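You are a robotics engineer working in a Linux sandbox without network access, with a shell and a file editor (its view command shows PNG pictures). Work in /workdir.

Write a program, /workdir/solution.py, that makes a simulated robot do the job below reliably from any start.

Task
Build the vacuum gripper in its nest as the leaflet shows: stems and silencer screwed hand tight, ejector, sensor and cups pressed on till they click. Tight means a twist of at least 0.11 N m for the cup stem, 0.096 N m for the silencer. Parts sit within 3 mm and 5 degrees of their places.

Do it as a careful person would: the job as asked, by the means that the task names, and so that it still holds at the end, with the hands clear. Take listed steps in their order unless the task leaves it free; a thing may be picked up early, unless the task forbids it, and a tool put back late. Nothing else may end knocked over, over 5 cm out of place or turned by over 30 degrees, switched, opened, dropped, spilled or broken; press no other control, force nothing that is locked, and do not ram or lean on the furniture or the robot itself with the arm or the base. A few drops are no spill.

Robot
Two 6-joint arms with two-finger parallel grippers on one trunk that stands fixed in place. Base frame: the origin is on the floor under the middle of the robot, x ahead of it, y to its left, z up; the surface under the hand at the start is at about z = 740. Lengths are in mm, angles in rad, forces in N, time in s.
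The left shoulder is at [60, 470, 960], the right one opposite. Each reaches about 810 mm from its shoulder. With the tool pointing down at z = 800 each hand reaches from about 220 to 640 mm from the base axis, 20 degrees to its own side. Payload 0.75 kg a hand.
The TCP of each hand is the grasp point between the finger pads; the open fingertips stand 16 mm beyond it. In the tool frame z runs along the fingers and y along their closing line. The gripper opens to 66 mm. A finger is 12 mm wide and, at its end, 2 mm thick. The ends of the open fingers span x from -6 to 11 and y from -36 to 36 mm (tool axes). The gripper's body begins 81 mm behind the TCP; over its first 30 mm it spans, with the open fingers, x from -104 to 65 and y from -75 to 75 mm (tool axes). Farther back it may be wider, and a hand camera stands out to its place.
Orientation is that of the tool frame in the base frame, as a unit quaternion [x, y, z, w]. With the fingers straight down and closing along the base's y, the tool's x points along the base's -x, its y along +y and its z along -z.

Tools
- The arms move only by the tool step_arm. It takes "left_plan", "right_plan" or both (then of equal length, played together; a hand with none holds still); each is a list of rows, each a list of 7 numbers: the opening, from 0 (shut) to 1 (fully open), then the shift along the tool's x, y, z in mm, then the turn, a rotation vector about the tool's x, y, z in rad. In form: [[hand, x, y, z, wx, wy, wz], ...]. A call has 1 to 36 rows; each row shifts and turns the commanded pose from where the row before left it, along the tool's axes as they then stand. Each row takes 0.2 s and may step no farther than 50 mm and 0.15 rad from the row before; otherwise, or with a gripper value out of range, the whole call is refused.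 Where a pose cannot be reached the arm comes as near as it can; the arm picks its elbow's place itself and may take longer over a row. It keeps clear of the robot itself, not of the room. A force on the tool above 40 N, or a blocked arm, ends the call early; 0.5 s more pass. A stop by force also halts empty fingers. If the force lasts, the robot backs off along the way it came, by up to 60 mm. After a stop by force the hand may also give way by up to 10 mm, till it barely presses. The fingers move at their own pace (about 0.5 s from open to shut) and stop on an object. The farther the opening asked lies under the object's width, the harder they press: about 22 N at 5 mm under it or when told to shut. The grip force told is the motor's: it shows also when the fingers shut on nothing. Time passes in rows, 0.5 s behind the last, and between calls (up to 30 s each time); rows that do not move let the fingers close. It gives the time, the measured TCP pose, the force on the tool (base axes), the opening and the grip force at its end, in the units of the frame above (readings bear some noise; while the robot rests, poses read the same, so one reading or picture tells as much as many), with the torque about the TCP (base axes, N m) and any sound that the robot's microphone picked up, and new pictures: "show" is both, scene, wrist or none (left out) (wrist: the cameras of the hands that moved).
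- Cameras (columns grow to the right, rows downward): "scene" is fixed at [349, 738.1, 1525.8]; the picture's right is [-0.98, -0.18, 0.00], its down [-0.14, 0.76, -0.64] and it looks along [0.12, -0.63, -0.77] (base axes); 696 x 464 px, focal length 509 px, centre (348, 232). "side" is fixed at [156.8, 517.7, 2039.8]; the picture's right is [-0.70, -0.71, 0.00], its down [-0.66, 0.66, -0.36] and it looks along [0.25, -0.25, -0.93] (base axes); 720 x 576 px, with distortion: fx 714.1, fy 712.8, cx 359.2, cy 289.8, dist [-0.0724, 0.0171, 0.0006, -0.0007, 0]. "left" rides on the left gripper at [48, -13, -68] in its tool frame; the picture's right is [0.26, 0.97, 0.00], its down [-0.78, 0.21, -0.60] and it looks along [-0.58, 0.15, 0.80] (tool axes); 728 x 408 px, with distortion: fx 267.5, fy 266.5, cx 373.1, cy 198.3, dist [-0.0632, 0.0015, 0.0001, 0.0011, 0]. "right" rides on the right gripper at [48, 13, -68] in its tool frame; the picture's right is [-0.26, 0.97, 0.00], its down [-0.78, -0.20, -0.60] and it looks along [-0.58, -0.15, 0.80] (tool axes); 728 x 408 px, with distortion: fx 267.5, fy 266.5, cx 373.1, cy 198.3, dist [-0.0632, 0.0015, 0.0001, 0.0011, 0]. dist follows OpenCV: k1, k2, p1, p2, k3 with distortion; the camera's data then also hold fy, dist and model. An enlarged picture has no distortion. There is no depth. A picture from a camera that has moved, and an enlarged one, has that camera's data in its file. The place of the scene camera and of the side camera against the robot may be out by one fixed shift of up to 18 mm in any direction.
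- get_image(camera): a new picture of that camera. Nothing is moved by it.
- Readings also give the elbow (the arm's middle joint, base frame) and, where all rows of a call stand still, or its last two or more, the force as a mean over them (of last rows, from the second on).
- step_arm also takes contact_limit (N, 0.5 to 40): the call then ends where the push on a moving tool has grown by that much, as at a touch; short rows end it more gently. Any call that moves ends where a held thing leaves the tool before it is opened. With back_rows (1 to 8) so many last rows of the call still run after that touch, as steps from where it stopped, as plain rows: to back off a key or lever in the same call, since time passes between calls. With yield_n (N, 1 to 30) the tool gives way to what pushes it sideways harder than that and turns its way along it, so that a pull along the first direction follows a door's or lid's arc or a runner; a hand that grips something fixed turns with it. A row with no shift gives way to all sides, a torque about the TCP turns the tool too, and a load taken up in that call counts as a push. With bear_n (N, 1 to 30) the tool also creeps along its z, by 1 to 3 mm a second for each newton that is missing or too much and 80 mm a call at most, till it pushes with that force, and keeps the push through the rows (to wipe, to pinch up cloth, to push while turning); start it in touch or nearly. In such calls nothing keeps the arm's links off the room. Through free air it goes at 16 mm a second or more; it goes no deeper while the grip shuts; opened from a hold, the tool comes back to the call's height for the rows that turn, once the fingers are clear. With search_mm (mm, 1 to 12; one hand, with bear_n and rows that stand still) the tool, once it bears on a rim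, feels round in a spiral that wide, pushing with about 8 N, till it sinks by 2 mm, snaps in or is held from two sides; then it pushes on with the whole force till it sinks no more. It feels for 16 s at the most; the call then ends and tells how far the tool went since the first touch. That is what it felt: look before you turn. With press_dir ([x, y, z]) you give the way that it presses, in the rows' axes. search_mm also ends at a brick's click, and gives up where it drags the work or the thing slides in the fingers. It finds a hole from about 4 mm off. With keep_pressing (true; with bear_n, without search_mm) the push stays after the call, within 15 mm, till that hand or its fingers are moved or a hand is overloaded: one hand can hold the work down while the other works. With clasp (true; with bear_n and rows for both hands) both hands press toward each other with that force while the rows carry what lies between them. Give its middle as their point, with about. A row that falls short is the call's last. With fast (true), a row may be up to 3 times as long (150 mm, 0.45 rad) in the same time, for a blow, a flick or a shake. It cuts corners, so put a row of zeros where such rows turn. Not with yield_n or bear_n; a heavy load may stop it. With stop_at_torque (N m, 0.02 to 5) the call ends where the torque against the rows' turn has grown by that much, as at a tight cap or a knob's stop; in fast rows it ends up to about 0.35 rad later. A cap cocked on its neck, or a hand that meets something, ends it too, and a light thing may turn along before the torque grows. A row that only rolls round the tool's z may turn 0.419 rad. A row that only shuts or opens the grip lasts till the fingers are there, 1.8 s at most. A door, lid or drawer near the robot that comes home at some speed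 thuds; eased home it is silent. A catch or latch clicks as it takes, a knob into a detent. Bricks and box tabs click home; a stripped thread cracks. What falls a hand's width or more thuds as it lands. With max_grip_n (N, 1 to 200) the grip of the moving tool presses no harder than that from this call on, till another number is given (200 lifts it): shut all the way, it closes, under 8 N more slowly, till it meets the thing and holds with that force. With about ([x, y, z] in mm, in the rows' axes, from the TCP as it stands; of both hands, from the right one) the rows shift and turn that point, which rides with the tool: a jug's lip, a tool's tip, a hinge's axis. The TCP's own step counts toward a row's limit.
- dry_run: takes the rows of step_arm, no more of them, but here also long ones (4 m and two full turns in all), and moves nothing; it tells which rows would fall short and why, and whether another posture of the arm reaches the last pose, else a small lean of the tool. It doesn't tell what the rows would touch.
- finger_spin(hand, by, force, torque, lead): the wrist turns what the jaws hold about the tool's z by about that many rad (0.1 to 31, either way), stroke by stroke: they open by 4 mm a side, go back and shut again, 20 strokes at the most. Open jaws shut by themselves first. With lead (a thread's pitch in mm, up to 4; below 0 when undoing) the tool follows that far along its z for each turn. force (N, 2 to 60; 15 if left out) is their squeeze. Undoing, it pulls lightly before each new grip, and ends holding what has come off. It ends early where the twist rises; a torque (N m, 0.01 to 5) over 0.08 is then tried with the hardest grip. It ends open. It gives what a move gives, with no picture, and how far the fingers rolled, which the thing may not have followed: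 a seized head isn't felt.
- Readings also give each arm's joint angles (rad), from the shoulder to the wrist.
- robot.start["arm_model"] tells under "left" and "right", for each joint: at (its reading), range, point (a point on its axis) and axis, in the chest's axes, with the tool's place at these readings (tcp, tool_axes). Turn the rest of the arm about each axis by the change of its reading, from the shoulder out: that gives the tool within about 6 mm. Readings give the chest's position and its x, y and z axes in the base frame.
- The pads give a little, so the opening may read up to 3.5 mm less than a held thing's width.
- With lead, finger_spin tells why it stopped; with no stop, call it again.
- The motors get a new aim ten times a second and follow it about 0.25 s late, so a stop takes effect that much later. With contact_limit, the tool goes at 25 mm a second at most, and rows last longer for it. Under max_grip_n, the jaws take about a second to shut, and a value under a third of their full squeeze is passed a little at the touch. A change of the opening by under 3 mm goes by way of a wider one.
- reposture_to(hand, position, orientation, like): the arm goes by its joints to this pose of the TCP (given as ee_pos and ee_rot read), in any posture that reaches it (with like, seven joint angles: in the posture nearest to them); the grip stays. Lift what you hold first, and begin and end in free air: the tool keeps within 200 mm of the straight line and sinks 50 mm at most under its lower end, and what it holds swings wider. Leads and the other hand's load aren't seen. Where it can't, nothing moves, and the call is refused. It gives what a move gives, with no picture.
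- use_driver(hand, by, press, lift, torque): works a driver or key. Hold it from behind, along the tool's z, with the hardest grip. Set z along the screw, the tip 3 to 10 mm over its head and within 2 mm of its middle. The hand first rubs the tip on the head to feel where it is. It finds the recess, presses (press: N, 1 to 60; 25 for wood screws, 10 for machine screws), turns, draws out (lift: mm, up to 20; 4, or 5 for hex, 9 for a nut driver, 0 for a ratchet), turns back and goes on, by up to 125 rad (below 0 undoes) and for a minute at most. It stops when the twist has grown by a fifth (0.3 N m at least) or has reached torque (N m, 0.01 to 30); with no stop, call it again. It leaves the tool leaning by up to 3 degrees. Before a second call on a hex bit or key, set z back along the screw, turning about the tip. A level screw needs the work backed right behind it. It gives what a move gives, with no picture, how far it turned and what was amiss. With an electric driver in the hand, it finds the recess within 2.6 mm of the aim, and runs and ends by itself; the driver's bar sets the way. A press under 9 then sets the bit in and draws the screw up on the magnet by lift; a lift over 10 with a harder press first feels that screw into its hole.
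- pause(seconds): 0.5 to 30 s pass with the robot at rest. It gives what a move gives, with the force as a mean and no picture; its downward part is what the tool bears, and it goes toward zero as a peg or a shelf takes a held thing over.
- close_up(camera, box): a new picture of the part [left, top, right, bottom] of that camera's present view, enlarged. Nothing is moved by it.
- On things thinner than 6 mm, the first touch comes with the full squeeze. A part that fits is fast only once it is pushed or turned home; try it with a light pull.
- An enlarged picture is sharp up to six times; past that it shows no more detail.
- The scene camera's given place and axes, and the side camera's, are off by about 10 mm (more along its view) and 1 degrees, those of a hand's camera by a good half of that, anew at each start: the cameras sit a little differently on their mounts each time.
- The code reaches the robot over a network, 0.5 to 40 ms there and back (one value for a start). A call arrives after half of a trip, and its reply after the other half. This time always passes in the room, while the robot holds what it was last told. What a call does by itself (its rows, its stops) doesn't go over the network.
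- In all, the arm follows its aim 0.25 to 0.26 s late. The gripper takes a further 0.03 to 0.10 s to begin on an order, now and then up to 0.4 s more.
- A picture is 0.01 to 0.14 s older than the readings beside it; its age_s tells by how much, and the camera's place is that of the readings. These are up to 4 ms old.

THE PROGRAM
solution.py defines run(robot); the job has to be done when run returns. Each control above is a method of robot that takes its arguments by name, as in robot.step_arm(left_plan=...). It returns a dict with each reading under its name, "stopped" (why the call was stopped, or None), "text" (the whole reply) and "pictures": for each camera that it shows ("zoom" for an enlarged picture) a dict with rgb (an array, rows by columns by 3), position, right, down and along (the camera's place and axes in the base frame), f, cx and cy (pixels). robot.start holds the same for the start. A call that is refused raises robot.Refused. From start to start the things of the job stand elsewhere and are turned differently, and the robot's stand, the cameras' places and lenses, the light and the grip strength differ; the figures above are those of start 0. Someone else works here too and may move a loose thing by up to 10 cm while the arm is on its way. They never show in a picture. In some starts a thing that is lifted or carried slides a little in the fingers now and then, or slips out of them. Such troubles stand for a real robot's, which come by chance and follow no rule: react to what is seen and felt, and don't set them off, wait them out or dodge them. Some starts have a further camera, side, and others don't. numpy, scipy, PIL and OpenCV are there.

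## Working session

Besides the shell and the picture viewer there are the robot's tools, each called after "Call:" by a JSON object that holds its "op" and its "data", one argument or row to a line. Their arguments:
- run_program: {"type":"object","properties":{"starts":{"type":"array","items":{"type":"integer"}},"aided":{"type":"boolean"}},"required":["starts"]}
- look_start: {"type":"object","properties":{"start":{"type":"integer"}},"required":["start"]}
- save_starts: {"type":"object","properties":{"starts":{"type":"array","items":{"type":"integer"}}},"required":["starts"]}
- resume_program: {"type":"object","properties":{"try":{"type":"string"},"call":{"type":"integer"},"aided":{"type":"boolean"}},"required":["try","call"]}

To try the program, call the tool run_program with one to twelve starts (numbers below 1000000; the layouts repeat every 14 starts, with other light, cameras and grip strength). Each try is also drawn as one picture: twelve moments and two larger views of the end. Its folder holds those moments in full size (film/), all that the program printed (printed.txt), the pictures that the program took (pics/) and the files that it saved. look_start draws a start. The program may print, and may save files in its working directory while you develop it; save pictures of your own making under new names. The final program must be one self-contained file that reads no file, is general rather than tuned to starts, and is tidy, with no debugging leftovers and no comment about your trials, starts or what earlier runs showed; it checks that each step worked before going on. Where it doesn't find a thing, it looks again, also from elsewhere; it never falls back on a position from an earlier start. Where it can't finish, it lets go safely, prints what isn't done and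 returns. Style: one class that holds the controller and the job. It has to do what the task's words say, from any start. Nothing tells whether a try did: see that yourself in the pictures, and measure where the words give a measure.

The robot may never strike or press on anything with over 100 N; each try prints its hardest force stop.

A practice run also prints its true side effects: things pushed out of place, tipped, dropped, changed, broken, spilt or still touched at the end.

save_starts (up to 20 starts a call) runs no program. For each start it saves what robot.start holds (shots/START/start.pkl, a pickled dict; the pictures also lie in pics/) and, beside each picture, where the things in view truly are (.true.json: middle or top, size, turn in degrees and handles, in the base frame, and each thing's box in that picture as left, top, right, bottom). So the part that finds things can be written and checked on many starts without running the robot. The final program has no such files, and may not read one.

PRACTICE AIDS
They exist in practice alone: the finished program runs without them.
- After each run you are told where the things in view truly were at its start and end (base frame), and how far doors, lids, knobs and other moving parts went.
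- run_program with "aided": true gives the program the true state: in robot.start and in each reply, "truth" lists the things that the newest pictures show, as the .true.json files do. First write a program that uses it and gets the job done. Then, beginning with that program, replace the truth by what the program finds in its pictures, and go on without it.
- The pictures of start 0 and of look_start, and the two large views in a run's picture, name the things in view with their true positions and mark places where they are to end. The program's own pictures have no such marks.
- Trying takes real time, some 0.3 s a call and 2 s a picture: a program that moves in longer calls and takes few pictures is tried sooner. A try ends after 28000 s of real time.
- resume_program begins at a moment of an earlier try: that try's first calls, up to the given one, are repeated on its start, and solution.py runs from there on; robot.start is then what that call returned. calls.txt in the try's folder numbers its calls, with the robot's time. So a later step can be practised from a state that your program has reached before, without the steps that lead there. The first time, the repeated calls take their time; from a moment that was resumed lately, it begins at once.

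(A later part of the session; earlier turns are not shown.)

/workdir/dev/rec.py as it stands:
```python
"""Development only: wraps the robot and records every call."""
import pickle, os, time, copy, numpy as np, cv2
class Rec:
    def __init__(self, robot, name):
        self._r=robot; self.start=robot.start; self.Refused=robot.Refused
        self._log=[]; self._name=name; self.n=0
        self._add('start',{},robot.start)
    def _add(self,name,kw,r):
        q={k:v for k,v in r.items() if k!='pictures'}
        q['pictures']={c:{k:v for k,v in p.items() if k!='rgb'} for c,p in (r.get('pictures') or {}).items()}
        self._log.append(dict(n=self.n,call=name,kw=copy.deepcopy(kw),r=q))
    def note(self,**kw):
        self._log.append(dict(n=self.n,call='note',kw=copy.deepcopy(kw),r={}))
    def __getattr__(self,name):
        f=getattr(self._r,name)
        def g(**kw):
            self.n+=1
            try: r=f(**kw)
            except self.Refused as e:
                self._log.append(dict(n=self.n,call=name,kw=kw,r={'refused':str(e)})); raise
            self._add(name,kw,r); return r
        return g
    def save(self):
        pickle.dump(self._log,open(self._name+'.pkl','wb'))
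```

```bash
cd /workdir; wc -l dev/part1.py dev/part2.py dev/harness.py; cat dev/part1.py
```

```text
  630 dev/part1.py
  677 dev/part2.py
  102 dev/harness.py
 1409 total
"""Builds the vacuum gripper in its nest.

Each arm is calibrated by looking at its own fingers and at the gripper frame. Parts are found by colour and
then measured by laying their outline onto enlarged pictures of the hand cameras. The left hand fits them all;
the right hand brings the cups that it cannot reach. Where a hole is too far for an upright hand, the hand
leans, and screws by swinging round the part's axis. Lengths are in mm, angles in rad.
"""
from types import SimpleNamespace as Record

import cv2
import numpy as np
from scipy.ndimage import gaussian_filter1d, minimum_filter1d
from scipy.optimize import least_squares
from scipy.spatial import ConvexHull
from scipy.spatial.transform import Rotation

UP = np.array([0., 0., 1.])
DEG = np.pi / 180
TURN = 2 * np.pi


# ---------------------------------------------------------------- poses

def rot(v):
    return cv2.Rodrigues(np.asarray(v, float))[0]


def rotvec(R):
    return Rotation.from_matrix(R).as_rotvec()


def pose(R=None, t=(0, 0, 0)):
    T = np.eye(4)
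    T[:3, 3] = t
    if R is not None:
        T[:3, :3] = R
    return T


def twist(x):
    return pose(rot(x[3:6]), x[:3])


def untwist(T):
    return np.r_[T[:3, 3], rotvec(T[:3, :3])]


def inv(T):
    return pose(T[:3, :3].T, -T[:3, :3].T @ T[:3, 3])


def apply(T, points):
    return np.asarray(points, float) @ T[:3, :3].T + T[:3, 3]


def unit(v):
    return v / np.maximum(np.linalg.norm(v, axis=-1, keepdims=True), 1e-12)


def flat(v):
    """The length of a vector seen from above."""
    return np.hypot(v[..., 0], v[..., 1])


def squared(M):
    u, _, v = np.linalg.svd(M)
    return u @ v


def shifted(T, d):
    return pose(t=d) @ T


def raised(T, dz):
    return shifted(T, UP * dz)


def swung(T, point, turn):
    """T turned by a rotation vector about a point."""
    return pose(t=point) @ pose(rot(turn)) @ pose(t=-np.asarray(point)) @ T


def facing(yaw, lean):
    """Tool axes with the fingers down and their tips leaning towards the bearing yaw."""
    return rot(UP * yaw) @ rot([0, np.pi - lean, 0])


def yaw_of(T):
    return np.arctan2(-T[0, 1], T[1, 1])


def tilt_of(T):
    return np.arccos(min(T[2, 2], 1))


def sigmas(mm, degrees):
    return np.r_[np.broadcast_to(mm, 3), np.broadcast_to(degrees, 3) * DEG]


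def root_of(weight, floor):
    """The square root of a weight matrix, with some doubt of its own added."""
    spread = np.linalg.inv(weight + np.diag(sigmas(100, 50) ** -2.)) + np.diag(floor ** 2)
    return np.linalg.cholesky(np.linalg.inv(spread)).T


# ---------------------------------------------------------------- shapes
# A shape has convex solids (rows of planes) and gives its contour as seen from a point:
# positions, tangents, outward directions, and whether they lie on the silhouette.

def corners_of(xs, ys, zs):
    return [(x, y, z) for x in xs for y in ys for z in zs]


def circle(radius, step):
    n = max(12, int(TURN * radius / step))
    a = np.arange(n) * TURN / n
    return np.c_[np.cos(a), np.sin(a), 0 * a], np.c_[-np.sin(a), np.cos(a), 0 * a]


def spaced(p, q, step):
    n = int(np.linalg.norm(q - p) / step) + 1
    return p + (q - p) * ((np.arange(n) + .5) / n)[:, None]


def block(corners, creases=True, keep=None):
    """The convex hull of some corners."""
    corners = np.array(corners, float)
    hull = ConvexHull(corners)
    faces = hull.equations
    edges = [(*corners[np.delete(hull.simplices[a], k)], faces[a, :3], faces[b, :3])
             for a in range(len(faces)) for k, b in enumerate(hull.neighbors[a])
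             if a < b and faces[a, :3] @ faces[b, :3] < .9999]
    edges = [edge for edge in edges if np.linalg.norm(edge[1] - edge[0]) > 3]
    grazing = .2 if creases else 0

    def contour(eye, step):
        for p, q, a, b in edges:
            P = spaced(p, q, step)
            sight = unit(eye - P)
            fa, fb = sight @ a > grazing, sight @ b > grazing
            m = fa | fb if creases else fa != fb
            if keep:
                m &= keep(P)
            one = np.ones((m.sum(), 1))
            yield P[m], one * unit(q - p), one * (a + b), (fa != fb)[m]

    return Record(solids=[faces[np.unique(faces.round(4), axis=0, return_index=True)[1]]], contour=contour)


def bar(xs, ys, zs, bevel):
    """A box with bevelled edges."""
    corners = np.array(corners_of(xs, ys, zs), float)
    inward = np.sign(corners.mean(0) - corners) * bevel
    return block(np.vstack([corners + inward * (1 - axis) for axis in np.eye(3)]))


def ring(centre, radius):
    """A level circle on a face: the rim of a hole, or a mark."""
    def contour(eye, step):
        if eye[2] > centre[2]:
            out, along = circle(radius, step / 2)
            yield np.array(centre) + out * radius, along, -out, np.zeros(len(out), bool)

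    return Record(solids=[], contour=contour)


def lathed(profile):
    """A body of revolution about z, from (radius, height) pairs going up."""
    p = np.vstack([[0, profile[0][1]], profile, [0, profile[-1][1]]]).astype(float)
    d = unit(np.diff(p, axis=0))
    normal = np.c_[d[:, 1], -d[:, 0]]
    solids = []
    for (r0, z0), (r1, z1) in zip(p, p[1:]):
        if z1 > z0:
            k = (r1 - r0) / (z1 - z0)
            wall = np.c_[circle(10, np.pi)[0] - k * UP, np.full(20, k * z0 - .99 * r0)] / np.hypot(1, k)
            solids.append(np.vstack([wall, [0, 0, 1, -z1], [0, 0, -1, z0]]))

    def contour(eye, step):
        for i in range(1, len(p) - 1):
            out, along = circle(p[i, 0], step)
            P = out * p[i, 0] + UP * p[i, 1]
            A, B = [out * n[0] + UP * n[1] for n in normal[i - 1:i + 1]]
            fa, fb = ((eye - P) * A).sum(1) > 0, ((eye - P) * B).sum(1) > 0
            m = fa | fb
            yield P[m], along[m], (A + B)[m], (fa != fb)[m]
            k = normal[i] @ (p[i] - [0, eye[2]]) / (normal[i, 0] * flat(eye) + 1e-9)
            if d[i, 1] > 0 and np.linalg.norm(p[i + 1] - p[i]) >= 1.5 and abs(k) < 1:
                line = spaced(p[i], p[i + 1], step)
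                one = np.ones((len(line), 1))
                for a in np.arctan2(eye[1], eye[0]) + np.arccos(k) * np.array([-1, 1]):
                    e = np.array([[np.cos(a), np.sin(a), 0], UP])
                    yield line @ e, one * (d[i] @ e), one * (normal[i] @ e), np.ones(len(line), bool)

    return Record(solids=solids, contour=contour)


def placed(shapes, T):
    """The solids of the shapes, moved by T."""
    return [planes @ inv(T) for shape in shapes for planes in shape.solids]


def moved(shape, offset):
    def contour(eye, step):
        for P, *rest in shape.contour(eye - offset, step):
            yield (P + offset, *rest)

    return Record(solids=placed([shape], pose(t=offset)), contour=contour)


def crossed(planes, eye, points, grow, reach=1.):
    """Which of the sight lines from eye to the points pass through a convex solid."""
    a = planes[:, :3] @ eye + planes[:, 3] - grow
    b = (points - eye) @ planes[:, :3].T
    t = -a / np.where(abs(b) < 1e-9, 1e-9, b)
    return np.where(b < -1e-9, t, 0).max(1).clip(0) < np.where(b >= -1e-9, t, reach).min(1).clip(None, reach)


def outline(shapes, eye, step):
    """The visible contour of the shapes: points, tangents, outward directions, silhouette flags."""
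    P, T, N, rim = [np.concatenate(x) for x in zip(*[c for shape in shapes for c in shape.contour(eye, step)])]
    solids = [planes for shape in shapes for planes in shape.solids]
    seen = np.ones(len(P), bool)
    for planes in solids:
        seen &= ~crossed(planes, eye, P, -.1)
    P, T, N, rim = P[seen], T[seen], N[seen], rim[seen]
    out = np.cross(T, P - eye)
    out = unit(out * np.sign((out * N).sum(1))[:, None])
    for planes in solids:
        rim &= ~crossed(planes, eye, P + .6 * out, 0, 9)
    return P, T, out, rim


def cloud(corners, step):
    """Points spread over the convex hull of some corners."""
    corners = np.array(corners, float)
    P = np.vstack([corners] + [spaced(corners[face[k - 1]], corners[face[k]], step)
                               for face in ConvexHull(corners).simplices for k in range(3)])
    return P[np.unique(np.rint(1.5 * P / step), axis=0, return_index=True)[1]]


# ---------------------------------------------------------------- pictures

def view_of(picture):
    """A picture with its camera."""
    rgb = np.asarray(picture['rgb'], np.float32)
    axes = squared(np.array([picture[k] for k in ('right', 'down', 'along')]).T)
    return Record(rgb=rgb, size=np.array(rgb.shape[1::-1]), place=pose(axes, picture['position']), maps=None,
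                  f=np.array([picture['f'], picture.get('fy', picture['f'])], float),
                  centre=np.array([picture['cx'], picture['cy']], float) - .5,
                  dist=np.array(picture.get('dist', np.zeros(5)), float))


def project(view, P):
    depth = np.maximum(P[..., 2], 1e-3)
    x, y = P[..., 0] / depth, P[..., 1] / depth
    k1, k2, p1, p2, k3 = view.dist
    r = np.minimum(x * x + y * y, 3.5)
    g = 1 + r * (k1 + r * (k2 + r * k3))
    return np.stack([x * g + 2 * p1 * x * y + p2 * (r + 2 * x * x),
                     y * g + 2 * p2 * x * y + p1 * (r + 2 * y * y)], -1) * view.f + view.centre


def rays(view, pixels):
    pixels = np.atleast_2d(np.array(pixels, float))
    P = np.c_[(pixels - view.centre) / view.f, np.ones(len(pixels))]
    for _ in range(30):
        P[:, :2] += (pixels - project(view, P)) / view.f
    return unit(P)


def in_sight(view, P, blockers=()):
    """Which points (camera axes) lie in the picture and behind none of the blockers."""
    u = project(view, P)
    seen = (u > 3).all(1) & (u < view.size - 4).all(1) & (P[:, 2] > 15)
    for planes in blockers:
        seen &= ~crossed(planes, np.zeros(3), P, .5)
    return seen


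def colour_map(view, name):
    """How much each pixel has the named colour, from 0 to 1, judged against the grey of the table."""
    if view.maps is None:
        rgb = cv2.GaussianBlur(view.rgb, (0, 0), .7)
        some = rgb[::4, ::4].reshape(-1, 3)
        bright = some.mean(1)
        grey = some[(np.ptp(some, axis=1) < .3 * bright) & (bright >= np.percentile(bright, 60)) & (bright < 245)]
        table = np.median(grey, 0) if len(grey) > 50 else np.full(3, 140.)
        r, g, b = np.moveaxis(rgb * table.mean() / table, 2, 0)
        light = (r + g + b) / 3 / table.mean()

        def over(p, q, low, high):
            return np.clip(((p - q) / (p + q + 20) - low) / (high - low), 0, 1)

        view.maps = dict(blue=over(b, r, .1, .3), green=over(g, r, .06, .2) * over(g, b, 0, .08),
                         red=over(r, g, .14, .28), warm=over(r, b, .05, .17) * (1 - over(r, g, .16, .26)),
                         yellow=over(g, b, .3, .45), dark=np.clip((.75 - light) / .3, 0, 1),
                         white=np.clip((light - 1.15) / .15, 0, 1))
    return view.maps[name].astype(np.float32)


def sample(image, pixels):
    at = np.asarray(pixels, np.float32)
    at = at if at.ndim == 3 else at[None]
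    return cv2.remap(image, at[..., 0], at[..., 1], cv2.INTER_LINEAR, borderMode=cv2.BORDER_REPLICATE)


def crossings(view, pixels, normals, reach, colour):
    """Along each normal, in half pixels from -reach on: the strength of the edge there (1 is clear)."""
    image = view.rgb if colour is None else colour_map(view, colour)
    s = np.arange(-reach - 1, reach + 1.1, .5)
    line = pixels[:, None] + s[None, :, None] * normals[:, None]
    aside = np.c_[-normals[:, 1], normals[:, 0]][:, None]
    profile = sum(sample(image, line + k * aside) for k in (-1.5, 0, 1.5)) / 3
    drop = profile[:, :-4] - profile[:, 4:]
    return s[2:-2], np.linalg.norm(drop, axis=2) / 8 if colour is None else drop / .15


def nearest_edges(view, pixels, normals, reach, colour):
    """How far along each normal the nearest strong edge lies, and whether there is one."""
    s, strength = crossings(view, pixels, normals, reach + 1.5, colour)
    mid = strength[:, 1:-1]
    score = mid * (mid >= strength[:, :-2]) * (mid > strength[:, 2:]) * np.exp(-.5 * (s[1:-1] / reach) ** 2)
    rows, k = np.arange(len(pixels)), score.argmax(1) + 1
    a, b, c = strength[rows, k - 1], strength[rows, k], strength[rows, k + 1]
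    return s[k] + .25 * (a - c) / np.minimum(a - 2 * b + c, -1e-9), (score.max(1) > 0) & (b > 1)


def fit_pose(view, shapes, guess, doubt, blockers=(), step=.7, colour=None, reach=0.):
    """The pose of shapes in a camera's axes, found by laying their outline onto the picture's edges.

    With a colour, the silhouette is first drawn to that colour's border, from reach (mm) away and then ever less.
    Without, poses round about are tried for how well the whole contour meets edges (merit).
    doubt tells how far the guess may be out, in its own axes. score and share are the parts of the contour and
    of the silhouette that lie on an edge in the end.
    """
    fit = Record(T=guess, x=np.zeros(6), weight=np.zeros((6, 6)), share=0, score=0, count=0, merit=0)
    scale = view.f[0] / np.linalg.norm(guess[:3, 3])
    near = max(2., .25 * scale)

    def contour(silhouette):
        P, along, out, rim = outline(shapes, inv(fit.T)[:3, 3], step)
        use = in_sight(view, apply(fit.T, P), blockers) & (rim | (not silhouette))
        if use.sum() < 10:
            raise LookupError
        P, along, out = P[use], along[use], out[use]
        u, ahead, outside = [project(view, apply(fit.T, P + .05 * d)) for d in (0, along, out)]
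        normals = unit(ahead - u)[:, ::-1] * [-1, 1]
        normals *= np.sign(((outside - u) * normals).sum(1))[:, None]
        J = np.stack([((project(view, apply(guess @ twist(fit.x + e * h), P)) - u) * normals).sum(1) / h
                      for e, h in zip(np.eye(6), sigmas(1e-3, 1e-3))], 1)
        return u, normals, J, rim[use]

    def shift(dx):
        fit.x = fit.x + dx
        fit.T = guess @ twist(fit.x)

    def draw(pixels, border=None):
        u, normals, J, rim = contour(border is not None)
        offset, found = nearest_edges(view, u, normals, pixels, border)
        dx = np.zeros(6)
        for k in range(6):
            spread = max(pixels / 3 * .7 ** k, .2 * near)
            w = found / (1 + ((J @ dx - offset) / spread) ** 2) ** 2 / (spread * (2 if border else 3)) ** 2
            fit.weight = J.T @ (w[:, None] * J)
            dx = np.linalg.solve(fit.weight + np.diag(doubt ** -2.), J.T @ (w * offset) - fit.x / doubt ** 2)
        shift(dx)
        return found & (abs(J @ dx - offset) < .45 * near), rim

    def search(pixels):
        u, normals, J, _ = contour(False)
        s, strength = crossings(view, u, normals, 5 * pixels, None)
        strength = np.log1p(strength ** 2).astype(np.float32)
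        moves = np.linalg.cholesky(np.linalg.inv(J.T @ J / len(J) / (pixels / 2) ** 2 + np.diag(doubt ** -2.)))
        chance, best, rows = np.random.default_rng(0), np.zeros((1, 6)), np.arange(len(J))
        for size in (1, .7, .5, .35, .25, .17, .1):
            blurred = gaussian_filter1d(strength, size * pixels * .5, axis=1)
            tries = best[chance.integers(len(best), size=1000)] + size * chance.normal(size=(1000, 6)) @ moves.T
            tries = np.vstack([best, tries])
            at = np.clip(np.rint(2 * (tries @ J.T - s[0])), 0, len(s) - 1).astype(int)
            merit = blurred[rows, at].mean(1) - .01 * (((fit.x + tries) / doubt) ** 2).sum(1)
            best = tries[np.argsort(-merit)[:30]]
        fit.merit = merit.max()
        shift(best[0])

    try:
        if colour:
            pixels = min(reach * scale, 60)
            while pixels > 1.5 * near:
                draw(pixels, colour)
                pixels *= .6
            draw(1.5 * near, colour)
            draw(1.5 * near)
        else:
            for pixels in (scale, .6 * scale, .4 * scale):
                search(max(pixels, 2.))
        good, rim = draw(near if colour else near / 2)
    except LookupError:
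        return fit
    fit.count, fit.score, fit.share = int(good.sum()), good.mean(), good[rim].sum() / max(rim.sum(), 1)
    return fit


def centred(view, shapes, T, colour, reach):
    """T moved across the picture, by reach (mm) at most, to where the shapes best cover that colour."""
    scale = view.f[0] / T[2, 3]
    shrink = min(1, 2 / scale)
    image = cv2.resize(colour_map(view, colour), None, fx=shrink, fy=shrink, interpolation=cv2.INTER_AREA)
    u = (project(view, apply(T, outline(shapes, inv(T)[:3, 3], 2.)[0])) + .5) * shrink - .5
    corner = np.floor(u.min(0)) - 6
    mask = np.zeros((np.ptp(u, axis=0) + 14).astype(int)[::-1], np.float32)
    cv2.fillConvexPoly(mask, cv2.convexHull(np.rint(u - corner).astype(np.int32)), 1)
    mask = 1.7 * mask - .7 * cv2.dilate(mask, np.ones((9, 9)))
    cover = cv2.filter2D(image, -1, mask, anchor=(0, 0), borderType=cv2.BORDER_CONSTANT)
    offsets = (np.indices(cover.shape)[::-1].reshape(2, -1).T - corner) / (scale * shrink)
    cover = cover.ravel() * np.clip(1 - .5 * (flat(offsets) / reach) ** 4, 0, 1)
    return shifted(T, (*offsets[cover.argmax()], 0)) if cover.max() > 0 else T


def fit_part(view, kind, guess, doubt, blockers, reach):
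    """A part's pose in the camera's axes, from a guess and from where its colour lies."""
    starts = [guess, centred(view, kind.coloured, guess, kind.colour, reach)]
    if np.linalg.norm(starts[1][:3, 3] - guess[:3, 3]) < .7:
        del starts[1]
    fits = [fit_pose(view, kind.shapes, T @ pose(rot(UP * spin)), doubt, blockers)
            for T in starts for spin in kind.spins]
    return max(fits, key=lambda fit: fit.merit)


# ---------------------------------------------------------------- the things of the job
# The frame's origin is the middle of its top; y points towards the ejector's hole.
# A part's origin is the middle of the face that it seats on, with z up.

TABLE_Z, HOLDER_Z, FRAME_Z = 740., 758., 794.
CORNERS = [(49, -78), (49, 78), (-49, -78), (-49, 78)]
HOLES = {(0, 0): 5.4, (0, 43): 6.8, (0, -43): 4.6, **dict.fromkeys(CORNERS, 5.9)}
FRAME = [bar(xs, ys, (-18, 0), .6) for xs, ys in (((-64, 64), (63, 93)), ((-64, 64), (-93, -63)), ((-20, 20), (-63, 63)))]
FRAME += [ring((*xy, 0), radius) for xy, radius in HOLES.items()]
PAD = np.array([3., 0., 11.])  # the middle of the fingertips, in the tool's axes


def kind_of(name, colour, shapes, radius, height, spigot, grip, **more):
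    """A kind of part. It is held at the height grip with the point pad of the fingers, and its spigot enters
    at the height mouth over the frame. It is screwed to the twist tight, or pressed with up to force."""
    usual = dict(coloured=shapes, spins=[0], pad=PAD, seat=0, mouth=0, tight=None, force=None, lean=0,
                 posts=[(radius + .5, height)], hull=[lathed([(radius + 1, 0), (radius + 1, height + 1)])])
    return Record(name=name, colour=colour, shapes=shapes, radius=radius, height=height, spigot=spigot, grip=grip,
                  **{**usual, **more})


HEXAGON = [(r * np.cos(a), r * np.sin(a), z) for a in np.arange(6) * 60 * DEG for r, z in ((10.4, .6), (10.4, 5.4), (9.7, 6))]
SILENCER = kind_of('silencer', 'warm', [lathed([(9, 6), (9, 27), (7, 30)]), block(HEXAGON)], 9, 30, 7, 14,
                   spins=np.array([0, 20, 40]) * DEG, tight=.096)
EJECTOR = kind_of('ejector', 'warm', [lathed([(10.2, 0), (11, .8), (11, 5), (11, 7), (11, 23.2), (10.2, 24)]),
                                      ring((0, 0, 24.2), 5)], 11, 24, 13, 13, force=24)
SENSOR = kind_of('sensor', 'green', [lathed([(8.2, 0), (9, .8), (9, 25.2), (8.2, 26), (6.5, 26), (6.5, 28.2), (5.7, 29)])],
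                 9, 29, 11, 14, coloured=[lathed([(6.5, 26), (6.5, 28.2), (5.7, 29)])], force=20)
STEM = kind_of('stem', 'warm', [lathed([(10, 0), (10.8, 1.2), (10.8, 16.8), (10, 18), (7.5, 18), (7.5, 23.2), (6.8, 24),
                                        (4, 24), (4, 31.5), (3, 33)])], 11, 33, 8, 10,
               posts=[(11, 18), (7.5, 24), (4, 33)], tight=.11)
CUP = kind_of('cup', 'red', [lathed([(9, 0), (9, 11), (15, 14), (15, 15), (10.5, 18), (15, 21), (15, 22), (11.5, 24),
                                     (18, 29), (17.5, 29.6)])], 18, 29.6, 0, 29,
              pad=np.array([1.5, 0., -2.]), seat=24, mouth=33, force=12, lean=19 * DEG)


def gripping(kind, base, yaw, lean):
    """The tool's pose to hold a part that stands at base."""
    R = facing(yaw, lean)
    return pose(R, base + UP * kind.grip - R @ kind.pad)


# ---------------------------------------------------------------- the hand, in the tool's axes

WEDGE = np.array([(8.05, 0, 16), (-2.1, 0, 16), (7.8, 1.8, 16), (-2, 1, 16),
                  (15.5, 3.8, -25), (-16.1, 3.8, -25), (16, 19.8, -25), (-16, 19.8, -25)])
KNUCKLE = np.array([(x, y, z) for x, z in ((16, -22), (26, -46), (27, -56), (20, -75), (-26, -75), (-26, -50), (-16, -22))
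                    for y in (5, 26)], float)
FINGER_POINTS = np.vstack([cloud(WEDGE, 4), cloud(KNUCKLE, 7)])
BODY_POINTS = np.vstack([cloud(corners_of(*box), 12) for box in (
    ((-22, 31), (-75, 75), (-96, -68)), ((-110, -35), (-22, 22), (-130, -86)), ((-35, 25), (-30, 30), (-200, -96)))])
CAMERA_POINTS = cloud(corners_of((-9, 9), (-9, 9), (-19, 0)), 4)


def both_sides(points, width):
    return [(points + [0, width / 2, 0]) * [1, side, 1] for side in (-1, 1)]


def fingers(width):
    return [block(corners, creases=False, keep=lambda P: P[:, 2] > -8) for corners in both_sides(WEDGE, width)]


def own_blockers(arm):
    """What of the hand lies in its camera's view."""
    return placed([block(c) for c in both_sides(WEDGE, arm.width) + both_sides(KNUCKLE, arm.width)], inv(arm.mount))


def hand_points(arm, width):
    return np.vstack([*both_sides(FINGER_POINTS, width), BODY_POINTS, apply(arm.mount, CAMERA_POINTS)])


def clearance(P, posts):
    """How far points keep from upright cylinders (x, y, radius, top)."""
    return min([np.maximum(np.hypot(P[:, 0] - x, P[:, 1] - y) - r, P[:, 2] - top).min() for x, y, r, top in posts] + [99])


# ---------------------------------------------------------------- an arm
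# q are joint readings. read() is the tool's pose as the robot reckons it, tool() where it truly is.

JOINTS = [0, 1, 3, 4, 5, 6]
STIFFNESS = np.array([43., 265., 227., 10., 37., 10.4])  # N m / rad


def arm_of(name, start):
    """An arm's kinematics, its calibration, what it was last told and what it holds."""
    model = start['arm_model'][name]
    chest = pose(squared(np.array(start['chest axes']).T), start['chest position'])
    arm = Record(name=name, home=np.array(model['at'])[JOINTS], limits=np.array(model['range'])[JOINTS],
                 points=apply(chest, np.array(model['point'])[JOINTS]),
                 axes=unit(np.array(model['axis'])[JOINTS]) @ chest[:3, :3].T,
                 rest=chest @ pose(squared(np.array(model['tool_axes']).T), model['tcp']),
                 lens=view_of(start['pictures'][name]), offsets=np.zeros(6), trim=np.zeros(6),
                 sense=np.zeros(6), opening=66., command=None, astray=True, frame=None, held=None)
    arm.zero = chain(arm, np.zeros(6))
    take_readings(arm, start)
    arm.aim = arm.q
    arm.drawn_mount = arm.mount = inv(read(arm, arm.q)) @ arm.lens.place
    return arm


def take_readings(arm, reply):
    T = pose(Rotation.from_quat(reply[arm.name + '_ee_rot']).as_matrix(), reply[arm.name + '_ee_pos'])
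    q = np.array(reply[arm.name + '_joint angles'])[JOINTS]
    J, U = jacobian(arm, q) / sigmas(.06, .05)[:, None], read(arm, q)
    miss = np.r_[T[:3, 3] - U[:3, 3], rotvec(T[:3, :3] @ U[:3, :3].T)] / sigmas(.06, .05)
    arm.q = q + np.linalg.solve(J.T @ J + np.eye(6) / .0007 ** 2, J.T @ miss)
    arm.width, arm.twist = reply[arm.name + '_gripper_width'], reply[arm.name + '_torque'][2]


def chain(arm, q):
    R, t, axes, points = np.eye(3), np.zeros(3), [], []
    for axis, point, angle in zip(arm.axes, arm.points, q - arm.home):
        axes.append(R @ axis)
        points.append(R @ point + t)
        turn = rot(axis * angle)
        R, t = R @ turn, t + R @ (point - turn @ point)
    return pose(R, t) @ arm.rest, np.array(axes), np.array(points)


def read(arm, q):
    return chain(arm, q)[0]


def tool(arm, q=None):
    return read(arm, (arm.q if q is None else q) + arm.offsets)


def camera(arm):
    return tool(arm) @ arm.mount


def bearing(arm, point):
    return np.arctan2(point[1] - arm.points[1, 1], point[0] - arm.points[1, 0])


def jacobian(arm, q, point=(0, 0, 0)):
    T, axes, points = chain(arm, q)
    return np.vstack([np.cross(axes, apply(T, point) - points).T, axes.T])


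def solve(arm, T):
    """Joint readings that put the tool at T, or as near as it reaches; elbow up and wrist unflipped."""
    zero, axes, points = arm.zero
    upper, fore = points[2] - points[1], points[4] - points[2]
    a, b = np.linalg.norm(upper), np.linalg.norm(fore)
    wrist = apply(T @ inv(zero), points[4]) - points[1]
    bend = np.arccos(np.clip((wrist @ wrist - a * a - b * b) / (2 * a * b), -1, .98))
    crook = np.arctan2(upper[0], upper[2])
    lean = np.arctan2(flat(wrist), wrist[2]) - np.arctan2(b * np.sin(bend), a + b * np.cos(bend))
    q = np.array([np.arctan2(wrist[1], wrist[0]) * np.sign(axes[0, 2]), lean - crook, bend + crook, 0, 0, 0])
    M = read(arm, q)[:3, :3].T @ T[:3, :3]
    angles = np.arctan2(M[1, 2], M[0, 2]), np.arccos(np.clip(M[2, 2], -1, 1)), np.arctan2(M[2, 1], -M[2, 0])
    q[3:] = angles * np.sign([axes[3, 2], axes[4, 1], axes[5, 2]])
    return q - arm.offsets


def easy(arm, T):
    """Whether the arm gets there well bent, with the wrist not straight and no joint at its stop."""
    q = solve(arm, T)
    return q[2] > .5 and q[4] > .35 and abs(q[3]) < 2.2 and (abs(q - arm.limits.mean(1)) < np.ptp(arm.limits, axis=1) / 2 - .1).all()


def slack(arm, q):
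    """How far beyond its command a joint comes to rest, for weight and friction: that band's middle and half width."""
    lever = -jacobian(arm, q)[2] / 1000
    low = np.array([-.003, .011 * lever[1], 0, -.0035, .03 * lever[4] - .002, -.0035])
    high = np.array([.003, .008 + .056 * lever[1], .014, .0035, .03 * lever[4] + .006, .003])
    return (low + high) / 2 + arm.trim, (high - low) / 2


def inch(arm, point, goal):
    """Joint readings that bring a point of the tool to a goal nearby, by the shoulder and the wrist alone."""
    q = arm.q.copy()
    for _ in range(3):
        J = jacobian(arm, q + arm.offsets, point)[:3, [1, 3, 4]]
        q[[1, 3, 4]] += np.linalg.solve(J.T @ J + 100 * np.eye(3), J.T @ (goal - apply(tool(arm, q), point)))
    return q


def adjust(arm, hand, sights):
    """Fit the joints' offsets, the camera's mount and the frame's place to the sights of the fingers and the frame."""
    prior = np.r_[np.full(6, 2.5 * DEG), sigmas(6, .7), 100, 100, 4, .5]
    start = np.r_[arm.offsets, untwist(arm.mount @ inv(arm.drawn_mount)), arm.frame[:3, 3], yaw_of(arm.frame)]
    centre = np.r_[np.zeros(12), start[12:14], FRAME_Z, start[15]]
    roots = [root_of(fit.weight, sigmas(.6, .15)) for _, fit in sights]
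    hand_root = hand and root_of(hand.weight, sigmas(.15, .1))

    def unpack(x):
        return x[:6], twist(x[6:12]) @ arm.drawn_mount, pose(rot(UP * x[15]), x[12:15])

    def misses(x):
        offsets, mount, frame = unpack(x)
        out = [(x - centre) / prior] + ([hand_root @ untwist(inv(mount @ hand.T))] if hand else [])
        for (q, fit), root in zip(sights, roots):
            r = root @ untwist(inv(read(arm, q + offsets) @ mount @ fit.T) @ frame)
            out.append(r / (1 + r @ r / 16) ** .25)
        return np.concatenate(out)

    arm.offsets, arm.mount, arm.frame = unpack(least_squares(misses, start, x_scale=prior, max_nfev=20).x)
```

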